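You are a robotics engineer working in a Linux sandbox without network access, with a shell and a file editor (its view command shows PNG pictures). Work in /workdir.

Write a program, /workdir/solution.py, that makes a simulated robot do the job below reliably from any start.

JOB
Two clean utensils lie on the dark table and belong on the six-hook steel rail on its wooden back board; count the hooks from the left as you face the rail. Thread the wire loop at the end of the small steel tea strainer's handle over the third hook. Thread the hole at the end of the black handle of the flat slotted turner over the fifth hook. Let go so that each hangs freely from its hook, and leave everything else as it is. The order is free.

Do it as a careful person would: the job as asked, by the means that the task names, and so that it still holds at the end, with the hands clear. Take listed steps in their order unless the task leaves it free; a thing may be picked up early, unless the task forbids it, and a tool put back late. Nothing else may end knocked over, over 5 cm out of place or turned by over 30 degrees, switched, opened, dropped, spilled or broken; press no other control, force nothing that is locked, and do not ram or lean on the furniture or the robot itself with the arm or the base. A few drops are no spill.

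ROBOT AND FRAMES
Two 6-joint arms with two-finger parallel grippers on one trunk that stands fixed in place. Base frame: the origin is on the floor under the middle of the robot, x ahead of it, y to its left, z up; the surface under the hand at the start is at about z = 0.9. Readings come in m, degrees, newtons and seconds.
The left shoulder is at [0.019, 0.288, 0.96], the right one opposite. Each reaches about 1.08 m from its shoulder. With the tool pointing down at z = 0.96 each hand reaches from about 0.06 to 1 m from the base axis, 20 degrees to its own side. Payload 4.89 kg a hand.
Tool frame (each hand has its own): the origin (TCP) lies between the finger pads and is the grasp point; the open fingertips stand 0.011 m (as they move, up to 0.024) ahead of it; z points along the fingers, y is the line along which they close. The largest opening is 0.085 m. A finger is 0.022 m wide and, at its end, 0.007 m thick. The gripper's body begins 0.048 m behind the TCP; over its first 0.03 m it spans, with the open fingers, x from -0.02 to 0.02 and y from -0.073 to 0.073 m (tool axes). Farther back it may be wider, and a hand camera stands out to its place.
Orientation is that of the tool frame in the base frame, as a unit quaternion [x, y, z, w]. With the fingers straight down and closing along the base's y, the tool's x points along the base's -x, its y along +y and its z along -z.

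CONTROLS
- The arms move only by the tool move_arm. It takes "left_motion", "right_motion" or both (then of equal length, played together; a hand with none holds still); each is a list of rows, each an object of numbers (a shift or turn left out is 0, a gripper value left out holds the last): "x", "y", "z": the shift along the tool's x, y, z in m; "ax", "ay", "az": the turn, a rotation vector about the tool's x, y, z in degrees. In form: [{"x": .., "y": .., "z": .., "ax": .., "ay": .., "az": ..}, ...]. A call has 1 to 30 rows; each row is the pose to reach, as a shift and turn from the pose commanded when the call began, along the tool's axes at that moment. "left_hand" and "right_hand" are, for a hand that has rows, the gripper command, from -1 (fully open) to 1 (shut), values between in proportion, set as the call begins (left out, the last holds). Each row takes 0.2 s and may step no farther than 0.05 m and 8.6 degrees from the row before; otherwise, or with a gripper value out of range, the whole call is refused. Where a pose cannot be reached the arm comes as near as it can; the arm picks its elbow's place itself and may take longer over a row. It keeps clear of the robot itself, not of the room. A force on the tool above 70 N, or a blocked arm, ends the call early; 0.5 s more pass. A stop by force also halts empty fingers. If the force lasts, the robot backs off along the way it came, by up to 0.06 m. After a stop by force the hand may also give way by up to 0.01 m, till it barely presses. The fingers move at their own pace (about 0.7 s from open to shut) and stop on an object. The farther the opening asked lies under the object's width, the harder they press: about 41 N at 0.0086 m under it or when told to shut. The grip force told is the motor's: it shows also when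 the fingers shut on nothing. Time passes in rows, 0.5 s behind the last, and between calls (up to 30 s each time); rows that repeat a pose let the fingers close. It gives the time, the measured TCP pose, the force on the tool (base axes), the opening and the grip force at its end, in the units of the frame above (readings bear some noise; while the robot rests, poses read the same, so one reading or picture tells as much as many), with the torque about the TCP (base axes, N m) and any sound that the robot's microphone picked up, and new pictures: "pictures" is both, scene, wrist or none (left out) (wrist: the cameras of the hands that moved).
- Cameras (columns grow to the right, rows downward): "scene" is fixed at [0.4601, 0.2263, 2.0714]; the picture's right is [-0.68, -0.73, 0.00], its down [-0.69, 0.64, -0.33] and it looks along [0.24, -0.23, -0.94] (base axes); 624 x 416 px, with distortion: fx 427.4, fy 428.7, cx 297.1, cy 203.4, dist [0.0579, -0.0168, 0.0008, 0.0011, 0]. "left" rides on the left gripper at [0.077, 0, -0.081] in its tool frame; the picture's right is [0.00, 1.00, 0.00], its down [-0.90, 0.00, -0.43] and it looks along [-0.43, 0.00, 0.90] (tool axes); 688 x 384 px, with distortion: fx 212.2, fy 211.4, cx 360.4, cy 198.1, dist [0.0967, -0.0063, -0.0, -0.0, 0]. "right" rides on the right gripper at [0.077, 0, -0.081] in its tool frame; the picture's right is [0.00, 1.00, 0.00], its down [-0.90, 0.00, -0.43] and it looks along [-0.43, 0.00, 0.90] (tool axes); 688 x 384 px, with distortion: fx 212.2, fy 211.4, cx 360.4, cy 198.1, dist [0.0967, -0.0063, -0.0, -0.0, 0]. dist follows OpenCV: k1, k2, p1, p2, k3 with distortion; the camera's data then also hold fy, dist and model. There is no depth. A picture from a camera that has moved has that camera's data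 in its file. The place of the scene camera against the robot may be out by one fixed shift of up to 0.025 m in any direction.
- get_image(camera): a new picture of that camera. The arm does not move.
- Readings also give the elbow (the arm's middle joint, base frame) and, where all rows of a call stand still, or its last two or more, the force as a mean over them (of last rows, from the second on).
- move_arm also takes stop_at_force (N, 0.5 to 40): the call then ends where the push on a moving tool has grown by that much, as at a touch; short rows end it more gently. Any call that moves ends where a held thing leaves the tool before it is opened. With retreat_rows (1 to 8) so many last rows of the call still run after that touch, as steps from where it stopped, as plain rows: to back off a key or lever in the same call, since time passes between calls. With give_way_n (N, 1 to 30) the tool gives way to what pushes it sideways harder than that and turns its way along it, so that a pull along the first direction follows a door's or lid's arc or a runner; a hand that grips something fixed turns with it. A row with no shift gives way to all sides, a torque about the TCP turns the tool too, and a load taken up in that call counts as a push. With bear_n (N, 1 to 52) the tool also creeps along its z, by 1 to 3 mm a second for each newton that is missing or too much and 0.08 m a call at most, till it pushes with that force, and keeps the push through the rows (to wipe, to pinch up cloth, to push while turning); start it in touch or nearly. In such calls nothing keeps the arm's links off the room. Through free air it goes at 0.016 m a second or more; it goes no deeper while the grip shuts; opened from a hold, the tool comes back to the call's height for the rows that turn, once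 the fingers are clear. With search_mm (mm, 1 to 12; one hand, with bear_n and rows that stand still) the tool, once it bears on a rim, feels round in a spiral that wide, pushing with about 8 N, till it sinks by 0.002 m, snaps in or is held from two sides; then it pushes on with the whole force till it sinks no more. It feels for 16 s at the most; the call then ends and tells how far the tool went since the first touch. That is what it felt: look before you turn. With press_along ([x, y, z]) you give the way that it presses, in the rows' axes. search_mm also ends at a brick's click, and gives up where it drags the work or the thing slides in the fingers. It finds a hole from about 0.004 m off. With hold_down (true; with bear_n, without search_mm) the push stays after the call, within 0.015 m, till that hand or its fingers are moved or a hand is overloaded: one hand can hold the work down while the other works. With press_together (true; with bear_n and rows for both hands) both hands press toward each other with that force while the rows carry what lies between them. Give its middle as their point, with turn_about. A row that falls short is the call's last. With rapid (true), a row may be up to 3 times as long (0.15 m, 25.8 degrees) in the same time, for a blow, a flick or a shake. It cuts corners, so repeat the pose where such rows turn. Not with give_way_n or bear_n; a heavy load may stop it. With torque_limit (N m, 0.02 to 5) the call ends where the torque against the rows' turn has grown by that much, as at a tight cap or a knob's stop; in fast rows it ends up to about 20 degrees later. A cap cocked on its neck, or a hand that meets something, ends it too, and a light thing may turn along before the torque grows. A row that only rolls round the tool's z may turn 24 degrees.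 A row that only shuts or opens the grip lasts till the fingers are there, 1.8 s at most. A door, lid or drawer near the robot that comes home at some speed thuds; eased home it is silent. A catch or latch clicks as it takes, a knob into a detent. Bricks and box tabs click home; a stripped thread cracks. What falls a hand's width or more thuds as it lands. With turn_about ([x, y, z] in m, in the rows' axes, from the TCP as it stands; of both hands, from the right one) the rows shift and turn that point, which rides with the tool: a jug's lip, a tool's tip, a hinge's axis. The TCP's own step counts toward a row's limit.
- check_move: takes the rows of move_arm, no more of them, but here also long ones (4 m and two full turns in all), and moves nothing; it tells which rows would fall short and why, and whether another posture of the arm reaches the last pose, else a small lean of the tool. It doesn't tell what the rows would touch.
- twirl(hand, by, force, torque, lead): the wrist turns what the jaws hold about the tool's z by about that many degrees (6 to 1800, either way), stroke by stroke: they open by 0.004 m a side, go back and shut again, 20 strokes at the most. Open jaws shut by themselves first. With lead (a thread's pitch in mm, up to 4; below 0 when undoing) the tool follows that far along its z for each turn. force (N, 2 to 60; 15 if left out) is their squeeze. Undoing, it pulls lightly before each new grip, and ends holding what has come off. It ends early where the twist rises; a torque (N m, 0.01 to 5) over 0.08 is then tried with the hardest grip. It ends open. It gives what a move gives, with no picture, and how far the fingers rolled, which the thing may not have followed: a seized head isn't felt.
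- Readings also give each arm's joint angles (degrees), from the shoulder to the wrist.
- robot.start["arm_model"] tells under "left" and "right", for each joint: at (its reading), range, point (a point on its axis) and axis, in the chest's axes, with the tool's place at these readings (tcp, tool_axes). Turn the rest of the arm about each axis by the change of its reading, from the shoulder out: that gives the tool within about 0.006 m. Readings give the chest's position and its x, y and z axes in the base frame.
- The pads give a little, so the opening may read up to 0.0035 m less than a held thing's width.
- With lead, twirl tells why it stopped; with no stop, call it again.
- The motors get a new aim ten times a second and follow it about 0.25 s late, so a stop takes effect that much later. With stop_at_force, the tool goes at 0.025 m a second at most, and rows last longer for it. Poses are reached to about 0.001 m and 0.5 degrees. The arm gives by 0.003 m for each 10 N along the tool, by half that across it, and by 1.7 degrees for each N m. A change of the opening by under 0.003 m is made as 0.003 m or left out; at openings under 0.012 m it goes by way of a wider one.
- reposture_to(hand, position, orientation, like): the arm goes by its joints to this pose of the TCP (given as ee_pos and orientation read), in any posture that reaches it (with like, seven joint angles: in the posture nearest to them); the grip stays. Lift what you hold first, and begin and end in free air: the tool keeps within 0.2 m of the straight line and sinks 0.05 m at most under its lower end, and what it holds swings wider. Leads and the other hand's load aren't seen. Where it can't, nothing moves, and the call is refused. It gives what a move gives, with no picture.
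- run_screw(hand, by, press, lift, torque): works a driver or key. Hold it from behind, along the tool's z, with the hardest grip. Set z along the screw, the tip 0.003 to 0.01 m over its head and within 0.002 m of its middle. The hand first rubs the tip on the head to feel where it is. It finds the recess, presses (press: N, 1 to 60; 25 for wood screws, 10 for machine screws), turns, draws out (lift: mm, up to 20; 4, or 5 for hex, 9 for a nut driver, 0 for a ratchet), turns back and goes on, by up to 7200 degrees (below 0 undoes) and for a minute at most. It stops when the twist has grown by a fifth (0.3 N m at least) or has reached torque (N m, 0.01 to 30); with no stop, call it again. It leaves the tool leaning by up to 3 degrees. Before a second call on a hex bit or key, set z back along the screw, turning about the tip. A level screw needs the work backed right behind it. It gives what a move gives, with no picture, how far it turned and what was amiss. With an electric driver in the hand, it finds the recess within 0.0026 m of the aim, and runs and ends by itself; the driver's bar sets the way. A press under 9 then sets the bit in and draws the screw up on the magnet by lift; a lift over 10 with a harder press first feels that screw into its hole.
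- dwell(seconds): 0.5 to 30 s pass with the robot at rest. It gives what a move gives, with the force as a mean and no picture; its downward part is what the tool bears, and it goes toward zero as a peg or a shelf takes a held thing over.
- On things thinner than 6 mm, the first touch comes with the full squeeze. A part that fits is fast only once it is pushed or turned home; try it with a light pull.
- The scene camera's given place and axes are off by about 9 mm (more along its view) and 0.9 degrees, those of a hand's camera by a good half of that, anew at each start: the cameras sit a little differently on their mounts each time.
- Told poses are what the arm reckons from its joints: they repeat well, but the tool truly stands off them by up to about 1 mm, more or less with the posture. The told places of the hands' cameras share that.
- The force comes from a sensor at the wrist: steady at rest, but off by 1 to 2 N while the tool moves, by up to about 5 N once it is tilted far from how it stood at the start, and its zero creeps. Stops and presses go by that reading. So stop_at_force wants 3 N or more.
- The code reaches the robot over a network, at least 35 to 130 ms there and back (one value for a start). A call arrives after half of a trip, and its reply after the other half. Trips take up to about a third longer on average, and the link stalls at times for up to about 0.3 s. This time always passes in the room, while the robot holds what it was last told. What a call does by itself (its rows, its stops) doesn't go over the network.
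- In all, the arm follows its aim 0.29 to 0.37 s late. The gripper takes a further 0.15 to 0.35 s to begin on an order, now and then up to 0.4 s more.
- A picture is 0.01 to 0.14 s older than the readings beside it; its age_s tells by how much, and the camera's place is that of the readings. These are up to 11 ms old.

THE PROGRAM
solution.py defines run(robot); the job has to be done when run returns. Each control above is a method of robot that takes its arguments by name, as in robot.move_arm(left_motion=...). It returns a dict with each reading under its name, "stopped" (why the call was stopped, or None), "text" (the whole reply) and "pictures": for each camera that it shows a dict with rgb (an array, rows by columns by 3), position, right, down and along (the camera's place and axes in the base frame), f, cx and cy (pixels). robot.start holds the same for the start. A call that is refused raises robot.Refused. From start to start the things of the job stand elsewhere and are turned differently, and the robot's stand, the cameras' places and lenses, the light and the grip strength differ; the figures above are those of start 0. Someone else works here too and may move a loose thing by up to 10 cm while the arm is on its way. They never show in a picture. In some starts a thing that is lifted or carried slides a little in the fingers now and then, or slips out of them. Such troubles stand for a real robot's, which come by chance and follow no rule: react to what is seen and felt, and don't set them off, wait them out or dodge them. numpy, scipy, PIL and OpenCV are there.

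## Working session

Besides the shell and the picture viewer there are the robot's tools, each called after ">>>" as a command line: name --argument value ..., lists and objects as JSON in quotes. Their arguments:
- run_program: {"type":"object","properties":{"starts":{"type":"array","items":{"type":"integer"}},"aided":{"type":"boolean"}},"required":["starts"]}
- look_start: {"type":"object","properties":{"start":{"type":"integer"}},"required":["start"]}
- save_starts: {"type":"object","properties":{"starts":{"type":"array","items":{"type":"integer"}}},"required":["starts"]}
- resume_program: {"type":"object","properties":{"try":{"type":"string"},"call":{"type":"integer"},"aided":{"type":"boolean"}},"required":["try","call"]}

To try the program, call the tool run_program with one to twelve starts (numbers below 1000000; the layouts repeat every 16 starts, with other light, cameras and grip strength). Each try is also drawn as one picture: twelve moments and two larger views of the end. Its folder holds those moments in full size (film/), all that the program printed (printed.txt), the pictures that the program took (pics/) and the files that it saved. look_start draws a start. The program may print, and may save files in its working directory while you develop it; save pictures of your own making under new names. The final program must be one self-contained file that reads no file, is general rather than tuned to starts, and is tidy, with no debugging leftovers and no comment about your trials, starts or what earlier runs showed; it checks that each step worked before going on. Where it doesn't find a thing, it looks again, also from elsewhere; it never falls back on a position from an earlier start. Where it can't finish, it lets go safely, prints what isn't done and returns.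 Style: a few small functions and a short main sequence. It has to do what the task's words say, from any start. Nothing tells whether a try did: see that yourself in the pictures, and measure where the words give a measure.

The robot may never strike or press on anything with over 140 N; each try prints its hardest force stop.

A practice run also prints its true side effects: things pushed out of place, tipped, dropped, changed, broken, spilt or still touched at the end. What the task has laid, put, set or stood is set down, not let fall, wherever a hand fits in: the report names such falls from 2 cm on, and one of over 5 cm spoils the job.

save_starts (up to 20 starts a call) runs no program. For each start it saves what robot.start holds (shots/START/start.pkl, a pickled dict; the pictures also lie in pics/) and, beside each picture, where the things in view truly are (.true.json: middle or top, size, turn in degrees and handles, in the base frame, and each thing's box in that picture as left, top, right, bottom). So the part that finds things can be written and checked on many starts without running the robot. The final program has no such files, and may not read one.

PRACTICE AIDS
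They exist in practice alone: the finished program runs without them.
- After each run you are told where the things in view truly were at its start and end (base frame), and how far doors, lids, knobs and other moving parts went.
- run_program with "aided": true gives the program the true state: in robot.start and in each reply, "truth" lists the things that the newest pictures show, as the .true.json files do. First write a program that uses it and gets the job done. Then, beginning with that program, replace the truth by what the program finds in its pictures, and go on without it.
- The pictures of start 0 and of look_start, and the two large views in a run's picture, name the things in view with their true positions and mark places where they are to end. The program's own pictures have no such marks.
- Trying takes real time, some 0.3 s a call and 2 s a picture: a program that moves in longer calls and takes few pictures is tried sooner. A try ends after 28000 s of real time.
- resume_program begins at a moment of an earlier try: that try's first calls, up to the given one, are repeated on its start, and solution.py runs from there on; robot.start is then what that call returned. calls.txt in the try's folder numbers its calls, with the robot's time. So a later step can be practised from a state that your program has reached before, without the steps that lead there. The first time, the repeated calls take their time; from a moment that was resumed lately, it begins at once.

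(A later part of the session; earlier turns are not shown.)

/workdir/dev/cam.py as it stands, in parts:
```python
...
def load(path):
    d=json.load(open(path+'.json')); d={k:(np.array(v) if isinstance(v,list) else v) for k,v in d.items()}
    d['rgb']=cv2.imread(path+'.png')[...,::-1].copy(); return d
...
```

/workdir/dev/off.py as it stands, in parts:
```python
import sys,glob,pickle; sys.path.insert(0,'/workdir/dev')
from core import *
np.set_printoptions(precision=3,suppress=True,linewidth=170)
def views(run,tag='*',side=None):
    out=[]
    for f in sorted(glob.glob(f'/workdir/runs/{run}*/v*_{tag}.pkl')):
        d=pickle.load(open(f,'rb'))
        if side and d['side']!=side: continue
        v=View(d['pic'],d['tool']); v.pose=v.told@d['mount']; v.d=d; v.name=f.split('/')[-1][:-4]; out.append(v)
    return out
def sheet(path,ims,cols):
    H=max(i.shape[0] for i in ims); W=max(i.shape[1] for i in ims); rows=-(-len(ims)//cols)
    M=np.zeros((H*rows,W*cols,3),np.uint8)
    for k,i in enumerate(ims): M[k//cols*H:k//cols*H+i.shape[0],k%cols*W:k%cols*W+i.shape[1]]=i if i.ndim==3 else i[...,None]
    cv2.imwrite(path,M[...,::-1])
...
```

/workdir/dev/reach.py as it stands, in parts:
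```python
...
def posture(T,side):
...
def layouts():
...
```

View /workdir/view/a.png

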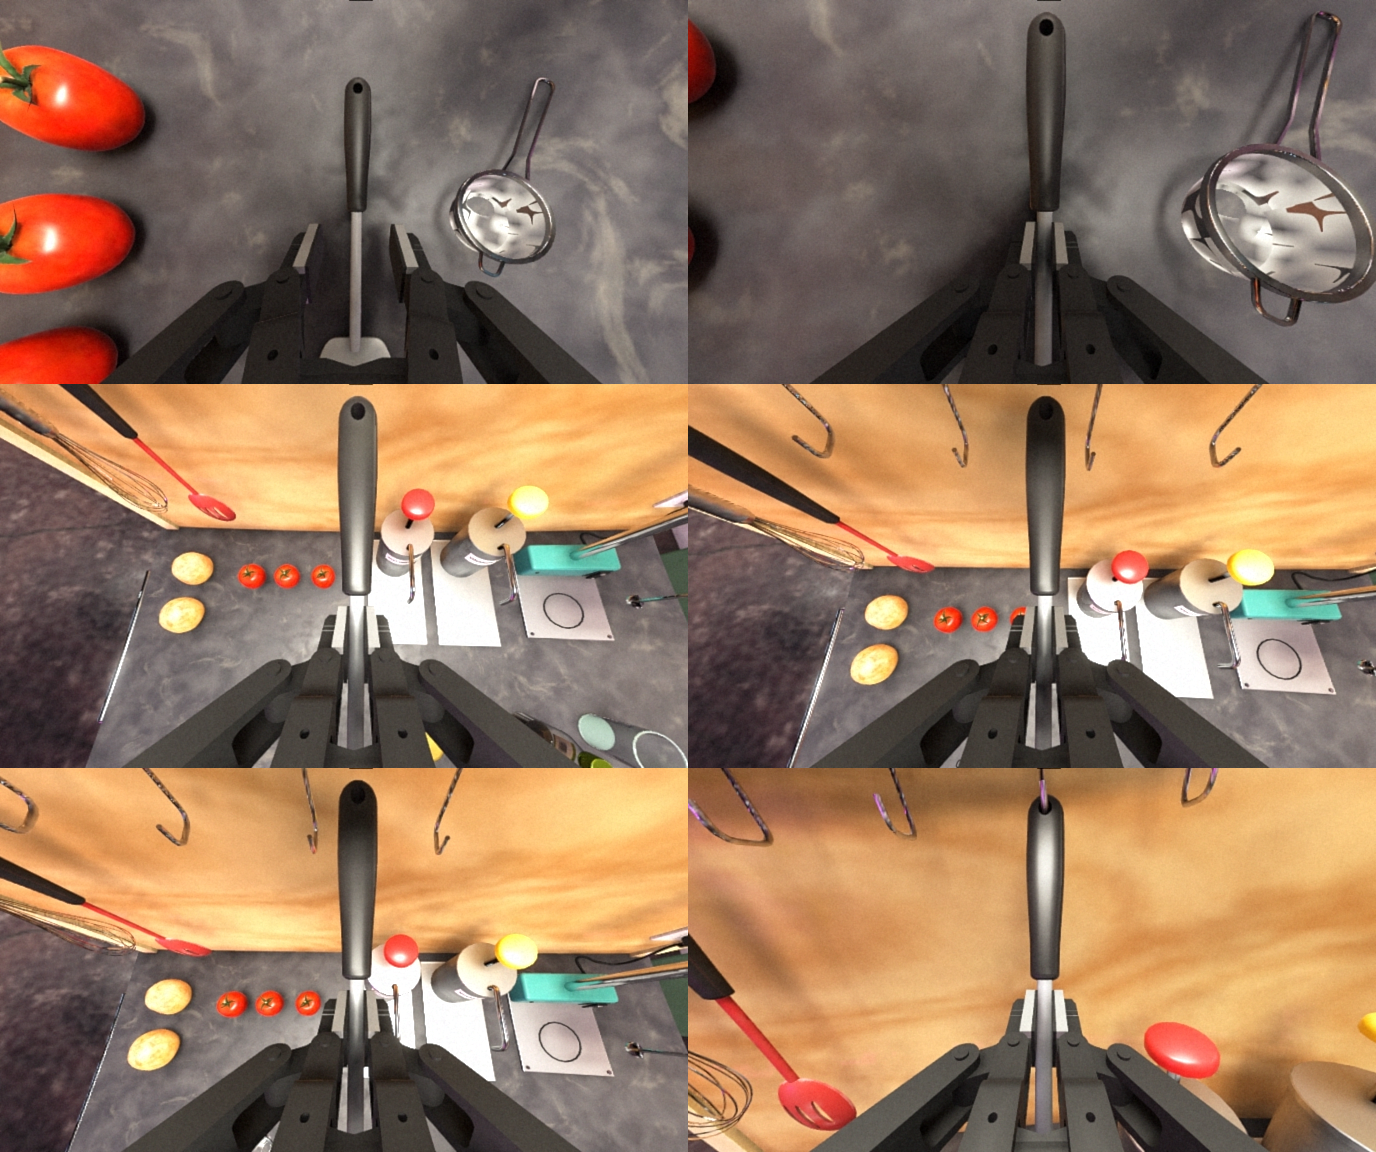

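```bash
cd /workdir; python3 - <<'EOF'
import pickle,glob
for k in [0,1,2,3,4,6,7,8,9,10,11,12,13,15]:
    s=pickle.load(open(f'shots/{k}/start.pkl','rb')); p=s['pictures']['left']
    print(k,p['f'],p['fy'],p['cx'],p['cy'],p['dist'],p['rgb'].shape,s['left_ee_pos'],s['right_ee_pos'],s['left_joint angles'][6])
EOF
cat > dev/motion.py <<'EOF'
import cv2
import numpy as np
from scipy.optimize import minimize
from scipy.spatial.transform import Rotation

inv, norm = np.linalg.inv, np.linalg.norm


def unit(v):
    return v / norm(v, axis=-1, keepdims=True)


def shift(x=0.0, y=0.0, z=0.0):
    T = np.eye(4)
    T[:3, 3] = x, y, z
    return T


def turn(x=0.0, y=0.0, z=0.0):
    T = np.eye(4)
    T[:3, :3] = Rotation.from_rotvec([x, y, z], degrees=True).as_matrix()
    return T


def to_vector(T):
    return np.r_[T[:3, 3], Rotation.from_matrix(T[:3, :3]).as_rotvec(degrees=True)]


def apply(T, X):
    return np.asarray(X) @ T[:3, :3].T + T[:3, 3]


def hand_pose(place, heading, lean):
    """Fingers down with the camera toward heading, then leant toward that heading."""
    return shift(*place) @ turn(z=heading) @ turn(y=-lean) @ turn(x=180)


class Setback(Exception):
    """A step did not work out."""


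class View:
    """A picture with the place and lens of its camera."""

    def __init__(self, picture):
        self.rgb, self.dist = picture['rgb'], picture['dist']
        self.focal, self.centre = np.array([picture['f'], picture['fy']]), np.array([picture['cx'], picture['cy']])
        self.pose = shift(*picture['position'])
        self.pose[:3, :3] = Rotation.from_matrix(np.c_[picture['right'], picture['down'], picture['along']]).as_matrix()

    def pixels(self, X):
        c = apply(inv(self.pose), X)
        flat = c[..., :2] / np.maximum(c[..., 2:], 1e-3)
        r2 = np.minimum((flat ** 2).sum(-1, keepdims=True), 5.0)
        return (flat * (1 + self.dist[0] * r2 + self.dist[1] * r2 ** 2) * self.focal + self.centre).astype(np.float32)


class Arm:
    """Moves one arm through poses given in the base frame."""

    def __init__(self, robot, side):
        self.robot, self.side, self.read = robot, side, robot.start
        self.base = np.array(robot.start['arm_model'][side]['point'][0][:2])
        self.aim = self.pose()

    def get(self, name):
        return np.array(self.read[f'{self.side}_{name}'])

    def pose(self):
        T = shift(*self.get('ee_pos'))
        T[:3, :3] = Rotation.from_quat(self.get('orientation')).as_matrix()
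        return T

    def azimuth(self, T):
        """Direction of the arm's plane (degrees) with the tool at T."""
        d = apply(T, [0, 0, -0.242])[:2] - self.base
        return np.degrees(np.arctan2(d[1], d[0]) + np.sign(self.base[1]) * np.arcsin(min(1, 0.1333 / norm(d))))

    def roll(self, T):
        """Angle of the last joint with the tool at T, from 0 to 360 with its end stops at either side."""
        across = np.cross(T[:3, 2], turn(z=self.azimuth(T))[:3, 1])
        return np.degrees(np.arctan2(across @ T[:3, 1], across @ T[:3, 0])) % 360

    def path(self, goal, step, twist):
        """Poses along the straight line to goal, turning the way round that the last joint allows."""
        ends = self.aim, goal
        h0, h1 = (self.azimuth(T) + (np.degrees(np.arctan2(T[0, 1], -T[1, 1])) - self.azimuth(T)) % 360 for T in ends)
        if self.aim[2, 2] > -0.4 and goal[2, 2] > -0.4:
            h1 = h0 + (h1 - h0 + 180) % 360 - 180
        first = turn(z=-h0) @ self.aim
        tilt, way = to_vector(inv(first) @ turn(z=-h1) @ goal)[3:], goal[:3, 3] - self.aim[:3, 3]
        count = int(np.ceil(max(norm(way) / step, (abs(h1 - h0) + norm(tilt)) / twist, 1)))
        poses = []
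        for t in np.arange(1, count + 1) / count:
            poses.append(turn(z=h0 + t * (h1 - h0)) @ first @ turn(*(t * tilt)))
            poses[-1][:3, 3] = self.aim[:3, 3] + t * way
        return poses

    def go(self, goal, grip=None, step=0.03, twist=7.0, rest=1, **options):
        """Move to goal with the opening grip; False if the arm was stopped or fell short."""
        poses = self.path(goal, step, twist) + [goal] * rest
        if grip is not None:
            options[f'{self.side}_hand'] = float(np.clip(1 - grip / 0.0425, -1, 1))
        for k in range(0, len(poses), 30):
            part = poses[k:k + 30]
            rows = [dict(zip(('x', 'y', 'z', 'ax', 'ay', 'az'), to_vector(inv(self.aim) @ T).tolist())) for T in part]
            self.read = self.robot.move_arm(**{f'{self.side}_motion': rows}, **options)
            miss = to_vector(inv(part[-1]) @ self.pose())
            if self.read['stopped'] or norm(miss[:3]) > 0.012 or norm(miss[3:]) > 3:
                print('  !', self.read['time'], np.round(miss[:3] * 1000, 1), np.round(miss[3:], 1), self.get('joint angles'), self.get('contact_force'), self.read['stopped'])  #DBG
                self.aim = self.pose()
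                return False
            self.aim = part[-1]
        return True

    def look(self, tag=''):
        self.aim = self.pose()
        reply = self.robot.get_image(camera=self.side)
        LOG.append(dict(tag=tag, pic=reply['pictures'][self.side], tool=self.pose(), truth=reply.get('truth'), w=float(self.get('grip_width'))))  #DBG
        pickle.dump(LOG[-1], open(f'v{len(LOG):03d}_{tag}.pkl', 'wb'))  #DBG
        return View(reply['pictures'][self.side])

import pickle  #DBG
LOG = []  #DBG
EOF
cat > dev/aided.py <<'EOF'

TRUTH = {}
def truth(arm, name):
    for t in arm.read.get('truth', []) + (LOG[-1]['truth'] if LOG else []):
        TRUTH[t['name']] = t
    return TRUTH[name]

def true_pose(arm, name):
    t = truth(arm, name)
    if 'hook' in name:
        return shift(*t['top'][:2], 1.3825) @ turn(z=t['yaw'] + 90) @ shift(-0.016)
    d = np.array(t['handles'][0]) - t['centre']
    h = t['yaw'] + 180
    if name == 'turner':
        return shift(*t['centre'][:2], 0.909) @ turn(z=h) @ shift(0.1525)
    return shift(*t['centre'][:2], 0.914) @ turn(z=h) @ shift(0.041) @ turn(y=14) @ shift(0.045)

def pick(arm, name, back, lean):
    for k in range(4):
        eye = true_pose(arm, name)
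        heading = np.degrees(np.arctan2(eye[1, 0], eye[0, 0]))
        pad = apply(eye, [-back, 0, 0])
        g = hand_pose(pad, heading, lean) @ shift(z=-(0.9275 - pad[2]) / np.cos(np.radians(lean)))
        r = arm.roll(g)
        g = shift(*pad) @ turn(z=np.clip(r, 8, 352) - r) @ shift(*-pad) @ g
        print(name, 'roll', r, arm.roll(g))
        arm.go(shift(z=0.12) @ g @ shift(-0.04), grip=0.085); arm.look(name[:3] + 'high')
        arm.go(shift(z=0.06) @ g); arm.look(name[:3] + 'pre')
        print('   q6', arm.get('joint angles')[6])
        if norm(true_pose(arm, name) - eye) < 0.02: break
    arm.go(shift(z=0.01) @ g, grip=0.035, step=0.01)
    arm.go(shift(z=-0.012) @ g, step=0.001, stop_at_force=4)
    print('   touch z', arm.get('ee_pos')[2] * 1000, arm.get('contact_force'), arm.get('grip_width') * 1000)
    g = shift(z=0.003) @ arm.pose()
    arm.go(g); arm.go(g, grip=0, rest=6); arm.look(name[:3] + 'shut')
    print('   shut z', arm.get('ee_pos')[2] * 1000, arm.get('contact_force'), arm.get('grip_width') * 1000)
    held = inv(arm.pose()) @ true_pose(arm, name)
    arm.go(shift(z=0.1) @ g, step=0.015)
    return held

def offered(arm, hook, held, place, tilt):
    frame = hook @ shift(*place) @ turn(y=-tilt)
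    for swing in np.arange(0, -60, -0.5):
        T = frame @ turn(z=swing) @ inv(held)
        if 270 < arm.roll(T) < 350: break
    return T

def stage(arm, T):
    arm.go(shift(0.48, 0.15, 1.18) @ shift(*-arm.aim[:3, 3]) @ arm.aim)
    arm.go(hand_pose((0.48, 0.15, 1.2), arm.azimuth(T) - 30, 35))
    arm.go(shift(-0.1) @ T, twist=5)
    arm.go(T, step=0.015)

def release(arm, tag):
    arm.go(arm.aim, grip=0.04, rest=5)
    arm.go(arm.aim @ shift(z=-0.06), step=0.01)
    arm.go(shift(-0.06, 0, 0.04) @ arm.aim); arm.look(tag)

def run(robot):
    np.set_printoptions(suppress=True, linewidth=200, precision=1)
    arm, other = Arm(robot, 'left'), Arm(robot, 'right')
    truth(arm, 'turner') if any(t['name'] == 'turner' for t in robot.start['truth']) else None
    other.go(hand_pose((0.3, -0.5, 1.35), 180, 0))
    for y in (0.25, 0.1, -0.05):
        arm.go(hand_pose((0.6, y, 1.46), 180, -62)); arm.look('rail')
    arm.go(hand_pose((0.5, 0.15, 1.3), 180, 0))
    for x in (0.62, 0.5, 0.38):
        arm.go(hand_pose((x, 0.15, 1.13), 180, 10)); arm.look('table')
    # strainer
    held = pick(arm, 'tea strainer', 0.065, 0)
    hook = true_pose(arm, 'third utensil rail hook')
    at = lambda x, y, z, b=86: offered(arm, hook, held, np.array([x, y, z]) / 1000, b)
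    stage(arm, at(-40, 0, 10))
    for y in (35, -35, 0):
        arm.go(at(-25, y, 10), step=0.01); arm.look('teaside')
    print('   q', arm.get('joint angles'), arm.get('contact_force'), truth(arm, 'tea strainer'))
    arm.go(at(15, 0, 10), step=0.002, stop_at_force=4); print(arm.get('contact_force'))
    arm.go(at(15, 0, -36), step=0.001, stop_at_force=4)
    print('   rests', (inv(hook) @ arm.pose() @ held)[:3, 3] * 1000, arm.get('contact_force')); arm.look('teaon')
    release(arm, 'teahung')
    print(truth(arm, 'tea strainer'))
    arm.go(hand_pose((0.48, 0.15, 1.25), arm.azimuth(arm.aim) - 30, 35), grip=0.085)
    arm.go(hand_pose((0.5, 0.15, 1.13), 180, 10)); arm.look('table')
    # turner
    held = pick(arm, 'turner', 0.126, 35)
    hook = true_pose(arm, 'fifth utensil rail hook')
    at = lambda p, b: offered(arm, hook, held, np.array(p) / 1000, b)
    stage(arm, at((-50, 0, -10), 70))
    BS, base = [70, 52, 33, 15], []
    for b in BS:
        arm.go(at((-50, 0, -10), b), twist=5, rest=4); base.append(arm.get('mean force'))
    base = np.array(base)[::-1]
    arm.go(at((-30, 0, 25), 15))
    top = at((-3, 0, 25), 15)
    for y in (0.035, -0.035, 0):
        arm.go(top @ shift(y=y), step=0.01); arm.look('turside')
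    print('   q', arm.get('joint angles'), truth(arm, 'turner'))
    def feel(b):
        F = arm.get('contact_force') - [np.interp(b, BS[::-1], base[:, k]) for k in range(3)]
        return F @ (arm.pose() @ held)[:3, :3]
    p, b = np.array([-3.0, 0, 11]), 15
    arm.go(at(p, b), step=0.003, stop_at_force=10)
    for k in range(60):
        F = feel(b)
        if k % 3 == 0: print('   ', p, b, F, arm.get('joint angles')[6])
        p = p + (inv(hook) @ arm.aim @ held)[:3, :3] @ np.clip((F - [0, 0, 2.5]) * [0.2, 0.4, 0.5], -1.5, 1.5)
        if p[2] < -9 or b > 15: b = min(70, b + 3)
        arm.go(at(p, b), rest=0, stop_at_force=25)
        if b == 70 and p[0] > 13: break
    T = arm.aim; pad = apply(inv(hook) @ T @ held, [-0.126, 0, 0])
    for a in np.linspace(70, 90, 7)[1:]:
        now = np.array([0.017 - 0.126 * np.cos(np.radians(a)), pad[1], pad[2] - 0.126 * (np.sin(np.radians(a)) - np.sin(np.radians(70)))])
        arm.go(shift(*(hook[:3, :3] @ (now - pad))) @ T, rest=0, stop_at_force=25); print('   piv', feel(70), truth(arm, 'turner')['tilt'])
    release(arm, 'turhung')
    print(truth(arm, 'turner'))
    arm.go(hand_pose((0.55, 0.1, 1.35), arm.azimuth(arm.aim) - 20, 75), grip=0.085); arm.look('final')
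EOF
cat dev/motion.py dev/aided.py > solution.py
python3 - <<'EOF'
import sys,pickle; sys.path.insert(0,'/workdir/dev')
from motion import *
class R: start=pickle.load(open('/workdir/shots/0/start.pkl','rb'))
a=Arm(R,'left'); print(a.roll(a.pose()), a.get('joint angles'), [round(a.roll(hand_pose((0.5,0.1,1.1),h,0))) for h in (-40,-10,0,90,180,270)], a.azimuth(hand_pose((0.5,0.1,1.1),0,0)))
EOF
```

```text
0 212.2 211.4 360.4 198.1 [ 0.0967 -0.0063 -0.     -0.      0.    ] (384, 688, 3) [0.3351, 0.1956, 1.4352] [0.3618, -0.1404, 1.4564] 17.1
1 212.2 211.4 360.4 198.1 [ 0.0967 -0.0063 -0.     -0.      0.    ] (384, 688, 3) [0.3208, 0.2183, 1.4349] [0.3652, -0.1287, 1.4344] 13.8
2 212.2 211.4 360.4 198.1 [ 0.0967 -0.0063 -0.     -0.      0.    ] (384, 688, 3) [0.3289, 0.2056, 1.4351] [0.3767, -0.0917, 1.4343] 15.6
3 212.2 211.4 360.4 198.1 [ 0.0967 -0.0063 -0.     -0.      0.    ] (384, 688, 3) [0.3555, 0.155, 1.4349] [0.3741, -0.1038, 1.435] 22.2
4 212.2 211.4 360.4 198.1 [ 0.0967 -0.0063 -0.     -0.      0.    ] (384, 688, 3) [0.3147, 0.2272, 1.4571] [0.5127, -0.2818, 1.2293] 12.4
6 212.2 211.4 360.4 198.1 [ 0.0967 -0.0063 -0.     -0.      0.    ] (384, 688, 3) [0.3415, 0.1844, 1.4347] [0.3603, -0.1459, 1.4347] 18.5
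7 212.2 211.4 360.4 198.1 [ 0.0967 -0.0063 -0.     -0.      0.    ] (384, 688, 3) [0.3526, 0.1622, 1.435] [0.352, -0.1636, 1.4347] 21.5
8 212.2 211.4 360.4 198.1 [ 0.0967 -0.0063 -0.     -0.      0.    ] (384, 688, 3) [0.3509, 0.1656, 1.4347] [0.4419, -0.1731, 1.4577] 20.9
9 212.2 211.4 360.4 198.1 [ 0.0967 -0.0063 -0.     -0.      0.    ] (384, 688, 3) [0.363, 0.1368, 1.4348] [0.3575, -0.1507, 1.4343] 24.2
10 212.2 211.4 360.4 198.1 [ 0.0967 -0.0063 -0.     -0.      0.    ] (384, 688, 3) [0.3562, 0.1542, 1.4349] [0.3573, -0.1514, 1.4599] 22.2
11 212.2 211.4 360.4 198.1 [ 0.0967 -0.0063 -0.     -0.      0.    ] (384, 688, 3) [0.3502, 0.1671, 1.4352] [0.4564, -0.128, 1.4344] 20.6
12 212.2 211.4 360.4 198.1 [ 0.0967 -0.0063 -0.     -0.      0.    ] (384, 688, 3) [0.3015, 0.2441, 1.4352] [0.5134, -0.2817, 1.2297] 9.4
13 212.2 211.4 360.4 198.1 [ 0.0967 -0.0063 -0.     -0.      0.    ] (384, 688, 3) [0.3328, 0.1978, 1.435] [0.3738, -0.104, 1.4346] 16.7
15 212.2 211.4 360.4 198.1 [ 0.0967 -0.0063 -0.     -0.      0.    ] (384, 688, 3) [0.3436, 0.1805, 1.435] [0.3591, -0.1472, 1.4344] 19.0
197.26500425133287 [17.1 -4.2  0.  45.8 41.6 90.  17.1] [342, 12, 22, 112, 202, 292] -21.84493256464525
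```

>>> run_program --starts '[0]' --aided true

```text
start 0: the program crashed; ended at 102 s after 63 calls; force stops 0; side effects: turner is still touched; picture: runs/016_start0/film.png
truly, at the start (base frame, m): tea strainer middle [0.435, 0.083, 0.924], turned 61.0 degrees; third utensil rail hook top [0.874, 0.129, 1.365], turned -92.0 degrees; turner middle [0.569, 0.161, 0.91], turned 88.0 degrees; fifth utensil rail hook top [0.866, -0.071, 1.365], turned -92.0 degrees
truly, at the end (base frame, m): tea strainer middle [0.561, 0.07, 0.924], turned 24.0 degrees; third utensil rail hook top [0.874, 0.129, 1.365], turned -92.0 degrees; turner middle [0.536, 0.076, 1.191], turned 11.0 degrees; fifth utensil rail hook top [0.866, -0.071, 1.365], turned -92.0 degrees; oil bottle cap middle [0.395, -0.442, 1.063], turned -91.0 degrees; vinegar bottle cap middle [0.399, -0.332, 1.043], turned -85.0 degrees; slotted spoon middle [0.879, 0.229, 1.207], turned 170.0 degrees; tomato middle [0.773, 0.03, 0.926]; tomato middle [0.776, 0.13, 0.926]; dressing jar lid middle [0.394, -0.202, 0.984], turned -101.0 degrees; oil bottle middle [0.395, -0.442, 0.984], turned -91.0 degrees; beet dressing pump knob middle [0.836, -0.18, 1.157], slid to -0.0 (shut 0.0, open 0.04); tomato middle [0.78, 0.224, 0.926]; dressing jar middle [0.394, -0.202, 0.944], turned -101.0 degrees; dressing mixer head middle [0.678, -0.614, 1.22], slid to 0.0 (shut 0.0, open 0.128); mixing cup middle [0.388, -0.602, 0.953], turned 88.0 degrees
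truly, parts that move: dressing mixer head slides from 0 (shut) to 128 (open) mm: 0 at the start, 0 to 0 on the way, 0 at the end; topping jar clasp turns from 0 (shut) to 100 (open) degrees: 0 at the start, 0 to 0 on the way, 0 at the end; topping jar clasp turns from 0 (shut) to 100 (open) degrees: 0 at the start, 0 to 0 on the way, 0 at the end; topping jar lid turns from 0 (shut) to 125 (open) degrees: -0 at the start, -0 to -0 on the way, -0 at the end; topping jar lid turns from 0 (shut) to 125 (open) degrees: -0 at the start, -0 to -0 on the way, -0 at the end; topping jar lid turns from 0 (shut) to 125 (open) degrees: -0 at the start, -0 to -0 on the way, -0 at the end; topping jar clasp turns from 0 (shut) to 100 (open) degrees: 0 at the start, 0 to 0 on the way, 0 at the end; topping jar clasp turns from 0 (shut) to 100 (open) degrees: 0 at the start, 0 to 0 on the way, 0 at the end
  0.   1.5 -2.  67.8 10.8] [3.1 1.5 0.4] None
  ! 53.2 [ -67.8  -67.1 -217.1] [170.5 -19.9 -42.5] [ 5.1 51.4  0.   3.2 -1.2 67.9 10.7] [2.9 2.3 0.1] None
  ! 54.1 [ -75.6 -122.5 -188.5] [169.8 -18.9 -42.5] [ 5.2 50.9  0.   4.5 -0.4 68.1 10.2] [2.8 1.1 0.2] None
  ! 55.0 [ -72.8  -93.7 -203.3] [170.  -20.2 -42.7] [ 5.2 50.8  0.   4.5 -0.4 68.1 10.2] [2.9 1.1 0.2] None
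   q [ 5.2 50.8  0.   4.5 -0.4 68.1 10.2] [2.9 1.1 0.2] {'name': 'tea strainer', 'centre': [0.569, 0.151, 1.223], 'size': [0.184, 0.065, 0.047], 'yaw': 12.0, 'tilt': 59, 'foot_top_z': [1.129, 1.316], 'handles': [[0.541, 0.143, 1.252]]}
  ! 56.4 [  5.2 -16.9  58.7] [ 32.9 -10.  -18.3] [ 5.4 51.9  0.   2.5 -1.6 68.7  9.7] [2.4 1.1 0.4] None
[2.4 1.1 0.4]
  ! 57.6 [10.   1.8 28.9] [16.5 -5.1 -9.9] [ 5.5 51.5  0.   3.6 -1.1 69.1  9.4] [3.3 1.3 0.3] None
   rests [-350.7   -4.   -99.6] [3.3 1.3 0.3]
  ! 61.0 [ 0.   0.2 60.2] [0.1 0.4 0.1] [ 5.4 51.8  0.   3.2 -1.7 68.9  9. ] [3.3 1.1 0.3] None
{'name': 'tea strainer', 'centre': [0.573, 0.103, 0.924], 'size': [0.184, 0.065, 0.047], 'yaw': 21.0, 'tilt': 3, 'foot_top_z': [0.898, 0.949], 'handles': [[0.536, 0.089, 0.914]]}
turner roll 267.629321849929 267.629321849929
   q6 87.7
  ! 84.7 [ 5.5 -0.6 -8.3] [ 0.1  0.2 -0.1] [ -0.1  14.7   0.  114.1 127.3  54.8  87.5] [ 3.  -1.4 -0.7] stopped in row 15 (left hand): the force on the tool changed by as much as was asked; the commanded pose now lies on the row's line, as far along as the tool got
   touch z 925.4 [ 3.  -1.4 -0.7] 34.7
   shut z 928.6 [ 3.3 -2.  -1.6] 8.8
  ! 100.5 [ 1.2 11.9 11.6] [15.4 -4.3 -8.4] [13.6 54.5  0.   2.  -0.1 68.4 13.6] [3.  2.7 0.2] None
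  ! 101.4 [ -13.3 -183.1 -106.9] [163.8  -7.4 -32.2] [13.6 54.5  0.   2.1  0.  68.4 13.6] [2.6 2.2 0.3] None
  ! 102.2 [ -20.7 -149.    41. ] [116.6 -17.4 -34.5] [13.8 53.5  0.   4.2  1.1 68.7 13.4] [ 2.2  2.5 -0.1] None
Traceback (most recent call last):
  File "solution.py", line 215, in run
    arm.go(at((-50, 0, -10), b), twist=5, rest=4); base.append(arm.get('mean force'))
                                                               ~~~~~~~^^^^^^^^^^^^^^
  File "solution.py", line 67, in get
    return np.array(self.read[f'{self.side}_{name}'])
                    ~~~~~~~~~^^^^^^^^^^^^^^^^^^^^^^^
KeyError: 'left_mean force'
```

```bash
cd /workdir; cat runs/016_start0/printed.txt | sed 's/  */ /g' | cut -c1-260 | head -60
```

```text
tea strainer roll 270.14422898339586 270.14422898339586
 q6 90.0
tea strainer roll 271.68440164219305 271.68440164219305
 q6 91.8
 ! 32.9 [ 0. -0.6 -7.9] [0. 0.2 0.2] [ 29.5 1.1 0. 122.9 124. 89.9 91.3] [-0.1 0.2 0.5] stopped in row 18 (left hand): the force on the tool changed by as much as was asked; the commanded pose now lies on the row's line, as far along as the tool got
 touch z 923.4 [-0.1 0.2 0.5] 34.7
 shut z 926.4 [ 0. 1.2 -0.4] 17.5
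 ! 51.5 [-0.5 3.9 8.1] [ 7.6 -2. -4.5] [ 5. 51.6 0. 2.6 -1.5 67.6 11. ] [3.3 1.3 0.4] None
 ! 52.3 [ -71.5 -88.9 -191.2] [170.4 -18.7 -42.3] [ 5.1 52.2 0. 1.5 -2. 67.8 10.8] [3.1 1.5 0.4] None
 ! 53.2 [ -67.8 -67.1 -217.1] [170.5 -19.9 -42.5] [ 5.1 51.4 0. 3.2 -1.2 67.9 10.7] [2.9 2.3 0.1] None
 ! 54.1 [ -75.6 -122.5 -188.5] [169.8 -18.9 -42.5] [ 5.2 50.9 0. 4.5 -0.4 68.1 10.2] [2.8 1.1 0.2] None
 ! 55.0 [ -72.8 -93.7 -203.3] [170. -20.2 -42.7] [ 5.2 50.8 0. 4.5 -0.4 68.1 10.2] [2.9 1.1 0.2] None
 q [ 5.2 50.8 0. 4.5 -0.4 68.1 10.2] [2.9 1.1 0.2] {'name': 'tea strainer', 'centre': [0.569, 0.151, 1.223], 'size': [0.184, 0.065, 0.047], 'yaw': 12.0, 'tilt': 59, 'foot_top_z': [1.129, 1.316], 'handles': [[0.541, 0.143, 1.252]]}
 ! 56.4 [ 5.2 -16.9 58.7] [ 32.9 -10. -18.3] [ 5.4 51.9 0. 2.5 -1.6 68.7 9.7] [2.4 1.1 0.4] None
[2.4 1.1 0.4]
 ! 57.6 [10. 1.8 28.9] [16.5 -5.1 -9.9] [ 5.5 51.5 0. 3.6 -1.1 69.1 9.4] [3.3 1.3 0.3] None
 rests [-350.7 -4. -99.6] [3.3 1.3 0.3]
 ! 61.0 [ 0. 0.2 60.2] [0.1 0.4 0.1] [ 5.4 51.8 0. 3.2 -1.7 68.9 9. ] [3.3 1.1 0.3] None
{'name': 'tea strainer', 'centre': [0.573, 0.103, 0.924], 'size': [0.184, 0.065, 0.047], 'yaw': 21.0, 'tilt': 3, 'foot_top_z': [0.898, 0.949], 'handles': [[0.536, 0.089, 0.914]]}
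turner roll 267.629321849929 267.629321849929
 q6 87.7
 ! 84.7 [ 5.5 -0.6 -8.3] [ 0.1 0.2 -0.1] [ -0.1 14.7 0. 114.1 127.3 54.8 87.5] [ 3. -1.4 -0.7] stopped in row 15 (left hand): the force on the tool changed by as much as was asked; the commanded pose now lies on the row's line, as far along as the tool got
 touch z 925.4 [ 3. -1.4 -0.7] 34.7
 shut z 928.6 [ 3.3 -2. -1.6] 8.8
 ! 100.5 [ 1.2 11.9 11.6] [15.4 -4.3 -8.4] [13.6 54.5 0. 2. -0.1 68.4 13.6] [3. 2.7 0.2] None
 ! 101.4 [ -13.3 -183.1 -106.9] [163.8 -7.4 -32.2] [13.6 54.5 0. 2.1 0. 68.4 13.6] [2.6 2.2 0.3] None
 ! 102.2 [ -20.7 -149. 41. ] [116.6 -17.4 -34.5] [13.8 53.5 0. 4.2 1.1 68.7 13.4] [ 2.2 2.5 -0.1] None
Traceback (most recent call last):
 File "solution.py", line 215, in run
 arm.go(at((-50, 0, -10), b), twist=5, rest=4); base.append(arm.get('mean force'))
 ~~~~~~~^^^^^^^^^^^^^^
 File "solution.py", line 67, in get
 return np.array(self.read[f'{self.side}_{name}'])
 ~~~~~~~~~^^^^^^^^^^^^^^^^^^^^^^^
KeyError: 'left_mean force'
```

```bash
cd /workdir; python3 - <<'EOF'
s=open('dev/motion.py').read()
a=s.index("    def path(self"); b=s.index("    def go(self")
s=s[:a]+'''    def path(self, goal, step, twist):
        """Poses along the straight line to goal, turning the way round that the last joint allows."""
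        swing = (heading_of(goal[:3, 1]) - heading_of(self.aim[:3, 1]) + 180) % 360 - 180
        tilt, way = to_vector(inv(turn(z=swing) @ self.aim) @ goal)[3:], goal[:3, 3] - self.aim[:3, 3]
        routes = []
        for angle in (swing, swing - np.copysign(360, swing)):
            count = int(np.ceil(max(norm(way) / step, (abs(angle) + norm(tilt)) / twist, 1)))
            shares = np.arange(count + 1) / count
            routes.append([placed(turn(z=t * angle) @ self.aim @ turn(*(t * tilt)), self.aim[:3, 3] + t * way) for t in shares])
        crossings = [np.abs(np.diff([self.roll(T) for T in route])).max() > 180 for route in routes]
        return routes[np.argmin(crossings)][1:]

'''+s[b:]
s=s.replace('''def hand_pose(''','''def placed(T, place):
    return shift(*(place - T[:3, 3])) @ T


def heading_of(v):
    return np.degrees(np.arctan2(v[1], v[0]))


def hand_pose(''')
open('dev/motion.py','w').write(s)
s=open('dev/aided.py').read()
s=s.replace("arm.go(shift(0.48, 0.15, 1.18) @ shift(*-arm.aim[:3, 3]) @ arm.aim)","arm.go(placed(arm.aim, (0.48, 0.15, 1.18)))")
s=s.replace("arm.go(shift(-0.1) @ T, twist=5)","assert arm.go(shift(-0.1) @ T, twist=5)")
s=s.replace("arm.go(hand_pose((0.48, 0.15, 1.2), arm.azimuth(T) - 30, 35))","arm.go(hand_pose((0.48, 0.15, 1.2), -60, 35))")
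s=s.replace("arm.go(hand_pose((0.48, 0.15, 1.25), arm.azimuth(arm.aim) - 30, 35), grip=0.085)","arm.go(hand_pose((0.48, 0.15, 1.25), -60, 35), grip=0.085)")
open('dev/aided.py','w').write(s)
EOF
cat dev/motion.py dev/aided.py > solution.py
cat > dev/dry.py <<'EOF'
import sys,pickle; sys.path.insert(0,'/workdir/dev')
exec(open('/workdir/solution.py').read())
from reach import posture, layouts
class R: start=pickle.load(open('/workdir/shots/0/start.pkl','rb'))
a=Arm(R,'left')
np.set_printoptions(precision=2,suppress=True,linewidth=200)
def show(n,goal):
    P=a.path(goal,0.03,5); a.aim=goal
    r=[a.roll(T) for T in P]; print('  ',n,len(P),'roll',round(min(r)),round(max(r),1),'reach',round(max(posture(T,'left')[0] for T in P),3),'low',round(min(posture(T,'left')[3][2] for T in P),3))
for k,th in layouts().items():
  if k in (0,12,15):
    print(k)
    for name,held,b in (('third',inv(turn(y=-14)@hand_pose(apply(turn(y=14),[-0.065,0,0]),0,0)@shift(z=-0.008)),86),('fifth',inv(hand_pose((-0.126,0,0),0,35)@shift(z=-0.0235)),70)):
        t=th[name+' utensil rail hook']; hook=shift(*t['top'][:2], 1.3825) @ turn(z=t['yaw'] + 90) @ shift(-0.016)
        a.aim=hand_pose((0.48,0.15,1.2),-60,35)
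        T=offered(a,hook,held,(-0.04,0,0.0),b)
        show('stage',shift(-0.1)@T); show('near',T)
        if name=='fifth':
            for b in (52,33,15): show(b,offered(a,hook,held,(-0.05,0,-0.01),b))
            top=offered(a,hook,held,(-0.003,0,0.025),15); print(top[:3,3]-hook[:3,3], apply(top,[0.077,0,-0.081])-hook[:3,3])
            for y in (0.035,-0.035): show('side',top@shift(y=y))
EOF
python3 dev/dry.py
```

```text
0
   stage 25 roll 310 353.0 reach 0.53 low 1.177
   near 4 roll 349 349.7 reach 0.613 low 1.177
   stage 75 roll 172 347.7 reach 0.942 low 1.101
   near 4 roll 348 349.8 reach 0.685 low 1.1
   52 7 roll 350 350.9 reach 0.669 low 1.113
   33 7 roll 350 350.9 reach 0.613 low 1.214
   15 6 roll 350 350.5 reach 0.687 low 1.346
[-0.12  0.07  0.01] [-0.14  0.06  0.12]
   side 2 roll 351 351.9 reach 0.74 low 1.46
   side 3 roll 348 350.5 reach 0.742 low 1.478
12
   stage 27 roll 310 353.4 reach 0.474 low 1.177
   near 4 roll 350 349.8 reach 0.516 low 1.177
   stage 73 roll 173 345.6 reach 0.894 low 1.102
   near 4 roll 346 348.3 reach 0.611 low 1.101
   52 7 roll 349 350.5 reach 0.593 low 1.113
   33 7 roll 350 351.4 reach 0.542 low 1.214
   15 6 roll 349 350.5 reach 0.623 low 1.349
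[-0.13  0.06  0.01] [-0.15  0.04  0.12]
   side 2 roll 351 352.4 reach 0.674 low 1.462
   side 3 roll 347 350.7 reach 0.675 low 1.479
15
   stage 25 roll 311 354.8 reach 0.578 low 1.177
   near 4 roll 349 349.8 reach 0.655 low 1.177
   stage 75 roll 173 346.2 reach 0.974 low 1.102
   near 4 roll 347 348.6 reach 0.75 low 1.101
   52 7 roll 349 350.6 reach 0.732 low 1.113
   33 8 roll 350 351.2 reach 0.657 low 1.212
   15 6 roll 349 350.3 reach 0.725 low 1.35
[-0.12  0.08  0.01] [-0.13  0.07  0.12]
   side 2 roll 351 352.0 reach 0.777 low 1.463
   side 3 roll 348 350.6 reach 0.779 low 1.48
```

```bash
cd /workdir; python3 - <<'EOF'
s=open('dev/aided.py').read()
a=s.index("def stage("); b=s.index("def release(")
s=s[:a]+'''def stage(arm, hook, held, tilt):
    far = (-0.12, 0, -0.04)
    arm.go(placed(arm.aim, (0.48, 0.15, 1.18)))
    assert arm.go(placed(offered(arm, hook, held, far, 15), (0.48, 0.15, 1.2)))
    for b in np.linspace(30, tilt, 5):
        assert arm.go(offered(arm, hook, held, far, b), twist=5, rest=0)

'''+s[b:]
s=s.replace("stage(arm, at(-40, 0, 10))","stage(arm, hook, held, 86); arm.go(at(-40, 0, 10), step=0.015)")
s=s.replace("stage(arm, at((-50, 0, -10), 70))","stage(arm, hook, held, 70)")
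s=s.replace("    arm.go(hand_pose((0.48, 0.15, 1.25), -60, 35), grip=0.085)\n","    for b in (75, 60, 40): arm.go(at(-150, 0, -20, b), grip=0.085)\n")
s=s.replace("arm.go(hand_pose((0.55, 0.1, 1.35), arm.azimuth(arm.aim) - 20, 75), grip=0.085); arm.look('final')","arm.go(shift(-0.1, 0.05, 0.05) @ arm.aim, grip=0.085); arm.look('final')")
s=s.replace("270 < arm.roll(T) < 350","270 < arm.roll(T) < 348")
open('dev/aided.py','w').write(s)
EOF
cat dev/motion.py dev/aided.py > solution.py
```

```text
(no output)
```

>>> run_program --starts '[0]' --aided true

```text
start 0: the program ran to its end; ended at 182 s after 129 calls; force stops 0; side effects: none; picture: runs/017_start0/film.png
truly, at the start (base frame, m): tea strainer middle [0.435, 0.083, 0.924], turned 61.0 degrees; third utensil rail hook top [0.874, 0.129, 1.365], turned -92.0 degrees; turner middle [0.569, 0.161, 0.91], turned 88.0 degrees; fifth utensil rail hook top [0.866, -0.071, 1.365], turned -92.0 degrees
truly, at the end (base frame, m): tea strainer middle [0.88, 0.025, 0.926], turned 105.0 degrees; third utensil rail hook top [0.874, 0.129, 1.365], turned -92.0 degrees; turner middle [0.868, -0.071, 1.206], turned -4.0 degrees; fifth utensil rail hook top [0.866, -0.071, 1.365], turned -92.0 degrees; oil bottle cap middle [0.395, -0.442, 1.063], turned -91.0 degrees; beet dressing pump knob middle [0.836, -0.18, 1.157], slid to -0.0 (shut 0.0, open 0.04); flax rusk middle [0.858, -0.03, 1.549], turned -57.0 degrees; slotted spoon middle [0.879, 0.229, 1.207], turned 170.0 degrees; flax rusk middle [0.86, -0.026, 1.566], turned -40.0 degrees; topping jar middle [0.857, -0.029, 1.581], turned -92.0 degrees; vinegar bottle cap middle [0.399, -0.332, 1.043], turned -85.0 degrees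; flax rusk middle [0.859, -0.029, 1.583], turned -162.0 degrees; topping jar clasp middle [0.811, -0.027, 1.621], turned to 0.0 degrees (shut 0.0, open 100.0); hemp rusk middle [0.865, 0.139, 1.566], turned -154.0 degrees; topping jar middle [0.866, 0.14, 1.581], turned -92.0 degrees; hemp rusk middle [0.868, 0.141, 1.583], turned 180.0 degrees
truly, parts that move: dressing mixer head slides from 0 (shut) to 128 (open) mm: 0 at the start, 0 to 0 on the way, 0 at the end; topping jar clasp turns from 0 (shut) to 100 (open) degrees: 0 at the start, 0 to 0 on the way, 0 at the end; topping jar clasp turns from 0 (shut) to 100 (open) degrees: 0 at the start, 0 to 0 on the way, 0 at the end; topping jar lid turns from 0 (shut) to 125 (open) degrees: -0 at the start, -0 to -0 on the way, -0 at the end; topping jar lid turns from 0 (shut) to 125 (open) degrees: -0 at the start, -0 to -0 on the way, -0 at the end; topping jar lid turns from 0 (shut) to 125 (open) degrees: -0 at the start, -0 to -0 on the way, -0 at the end; topping jar clasp turns from 0 (shut) to 100 (open) degrees: 0 at the start, 0 to 0 on the way, 0 at the end; topping jar clasp turns from 0 (shut) to 100 (open) degrees: 0 at the start, 0 to 0 on the way, 0 at the end
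28, 0.147, 1.306], 'size': [0.184, 0.065, 0.047], 'yaw': 42.0, 'tilt': 100, 'foot_top_z': [1.207, 1.405], 'handles': [[0.831, 0.14, 1.347]]}
  ! 62.4 [  2.6   1.  -15.5] [ 0.2  0.5 -0.4] [ 12.5  34.1   0.   74.7 209.4  97.9 168. ] [ 0.8  0.  -4.1] stopped in row 14 (left hand): the force on the tool changed by as much as was asked; the commanded pose now lies on the row's line, as far along as the tool got
[ 0.8  0.  -4.1]
  ! 64.7 [24.1 -4.1 -5.5] [-0.1  0.3 -0.2] [ 12.3  34.3   0.   75.1 210.   97.4 167.9] [-3.5  0.3 -5.3] stopped in row 9 (left hand): the force on the tool changed by as much as was asked; the commanded pose now lies on the row's line, as far along as the tool got
   rests [-1.4 -0.   5. ] [-3.5  0.3 -5.3]
{'name': 'tea strainer', 'centre': [0.88, 0.025, 0.926], 'size': [0.184, 0.065, 0.047], 'yaw': 105.0, 'tilt': 54, 'foot_top_z': [0.879, 0.973], 'handles': [[0.898, -0.011, 0.918]]}
turner roll 267.629321849929 267.629321849929
   q6 87.7
  ! 94.6 [ 5.5 -0.6 -8.6] [-0.1 -0.3 -0.3] [  0.   14.7   0.  113.7 126.9  55.3  87.8] [ 2.9 -2.6 -0.6] stopped in row 16 (left hand): the force on the tool changed by as much as was asked; the commanded pose now lies on the row's line, as far along as the tool got
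   touch z 925.6999999999999 [ 2.9 -2.6 -0.6] 34.7
   shut z 928.6 [ 3.3 -1.8 -1.7] 8.8
   q [ 21.2  21.5   0.   49.6 119.2  87.1 167.6] {'name': 'turner', 'centre': [0.722, 0.011, 1.373], 'size': [0.327, 0.077, 0.019], 'yaw': 147.0, 'tilt': 15, 'foot_top_z': [1.323, 1.424], 'handles': [[0.808, -0.045, 1.397]]}
    [-3.  0. 11.] 15 [ 0.6 -0.3  0.4] 167.1
    [-2.1 -0.3  8. ] 15 [ 0.4 -0.5  0.3] 167.1
    [-1.5 -0.3  5.3] 15 [ 0.1 -0.4  0.4] 167.1
    [-0.6 -0.5  2.2] 15 [-0.1 -0.2  0.2] 167.0
    [ 0.4 -0.1 -1.4] 15 [-0.8  0.7  0.3] 167.1
    [ 1.3  0.1 -5. ] 15 [ 0.2 -0.   0.2] 167.0
    [ 1.7  0.6 -8. ] 15 [-0.2  0.   0.1] 167.0
    [  2.8   1.1 -11.1] 24 [ 0.  -0.1  0.2] 167.3
    [  3.8   1.4 -14. ] 33 [-0.1  0.1  0.1] 167.4
    [  5.7   1.4 -16.4] 42 [0.3 0.1 0.3] 167.3
    [  8.1   1.7 -18.4] 51 [ 0.1 -0.1  0. ] 167.6
    [ 10.6   1.6 -20.4] 60 [0.1 0.2 0.5] 167.6
    [ 13.6   1.7 -21. ] 69 [1.1 0.3 0.7] 168.2
   piv [2.3 0.4 2.7] 15
   piv [2.7 0.3 3.3] 15
   piv [ 2.1 -0.   3.2] 15
   piv [ 1.3 -0.3  3.2] 15
   piv [ 2.6 -1.   3.7] 15
   piv [ 1.6 -0.2  3.5] 15
{'name': 'turner', 'centre': [0.868, -0.071, 1.206], 'size': [0.327, 0.077, 0.019], 'yaw': -4.0, 'tilt': 92, 'foot_top_z': [1.042, 1.37], 'handles': [[0.866, -0.071, 1.311]]}
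```

```bash
cd /workdir; cat runs/017_start0/printed.txt | sed 's/  */ /g' | cut -c1-200 | head -24
```

```text
tea strainer roll 270.14422898339586 270.14422898339586
 q6 90.1
 ! 29.8 [ 0.9 -0.5 -8.1] [ 0.1 0.1 -0. ] [ 29.1 8.6 0. 114.6 123.4 89.9 90.1] [0.6 0.5 0.4] stopped in row 19 (left hand): the force on the tool changed by as much as was asked; the commanded pose now
 touch z 923.6 [0.6 0.5 0.4] 34.7
 shut z 926.4 [0.4 0.2 0.1] 17.5
 q [ 12.9 30.9 0. 79.5 210.5 98.4 168.3] [ 1.2 -0.9 -4.4] {'name': 'tea strainer', 'centre': [0.828, 0.147, 1.306], 'size': [0.184, 0.065, 0.047], 'yaw': 42.0, 'tilt': 100, 'foot_top_z': [1.207, 1.405
 ! 62.4 [ 2.6 1. -15.5] [ 0.2 0.5 -0.4] [ 12.5 34.1 0. 74.7 209.4 97.9 168. ] [ 0.8 0. -4.1] stopped in row 14 (left hand): the force on the tool changed by as much as was asked; the commanded pose no
[ 0.8 0. -4.1]
 ! 64.7 [24.1 -4.1 -5.5] [-0.1 0.3 -0.2] [ 12.3 34.3 0. 75.1 210. 97.4 167.9] [-3.5 0.3 -5.3] stopped in row 9 (left hand): the force on the tool changed by as much as was asked; the commanded pose no
 rests [-1.4 -0. 5. ] [-3.5 0.3 -5.3]
{'name': 'tea strainer', 'centre': [0.88, 0.025, 0.926], 'size': [0.184, 0.065, 0.047], 'yaw': 105.0, 'tilt': 54, 'foot_top_z': [0.879, 0.973], 'handles': [[0.898, -0.011, 0.918]]}
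turner roll 267.629321849929 267.629321849929
 q6 87.7
 ! 94.6 [ 5.5 -0.6 -8.6] [-0.1 -0.3 -0.3] [ 0. 14.7 0. 113.7 126.9 55.3 87.8] [ 2.9 -2.6 -0.6] stopped in row 16 (left hand): the force on the tool changed by as much as was asked; the commanded pose 
 touch z 925.6999999999999 [ 2.9 -2.6 -0.6] 34.7
 shut z 928.6 [ 3.3 -1.8 -1.7] 8.8
 q [ 21.2 21.5 0. 49.6 119.2 87.1 167.6] {'name': 'turner', 'centre': [0.722, 0.011, 1.373], 'size': [0.327, 0.077, 0.019], 'yaw': 147.0, 'tilt': 15, 'foot_top_z': [1.323, 1.424], 'handles': [[0.808, 
 [-3. 0. 11.] 15 [ 0.6 -0.3 0.4] 167.1
 [-2.1 -0.3 8. ] 15 [ 0.4 -0.5 0.3] 167.1
 [-1.5 -0.3 5.3] 15 [ 0.1 -0.4 0.4] 167.1
 [-0.6 -0.5 2.2] 15 [-0.1 -0.2 0.2] 167.0
 [ 0.4 -0.1 -1.4] 15 [-0.8 0.7 0.3] 167.1
 [ 1.3 0.1 -5. ] 15 [ 0.2 -0. 0.2] 167.0
 [ 1.7 0.6 -8. ] 15 [-0.2 0. 0.1] 167.0
```

```bash
cd /workdir; python3 - <<'EOF'
import sys; sys.path.insert(0,'dev')
s=open('dev/off.py').read()
s=s.replace("from core import *","from motion import *")
a=s.index("def views"); b=s.index("def sheet")
s=s[:a]+'''def views(run,tag='*'):
    out=[]
    for f in sorted(glob.glob(f'/workdir/runs/{run}*/v*_{tag}.pkl')):
        d=pickle.load(open(f,'rb'))
        v=View(d['pic']); v.tool=d['tool']; v.d=d; v.name=f.split('/')[-2]+'/'+f.split('/')[-1][:-4]; out.append(v)
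    return out
'''+s[b:]
open('dev/off2.py','w').write(s)
from off2 import *
vs=views('017')
print([v.name[11:] for v in vs])
sheet('view/a.png',[v.rgb for v in vs if v.d['tag'] in('teashut','teaside','teaon','teahung')],2)
EOF
```

```text
['v001_rail', 'v002_rail', 'v003_rail', 'v004_table', 'v005_table', 'v006_table', 'v007_teahigh', 'v008_teapre', 'v009_teashut', 'v010_teaside', 'v011_teaside', 'v012_teaside', 'v013_teaon', 'v014_teahung', 'v015_table', 'v016_turhigh', 'v017_turpre', 'v018_turshut', 'v019_turside', 'v020_turside', 'v021_turside', 'v022_turhung', 'v023_final']
```

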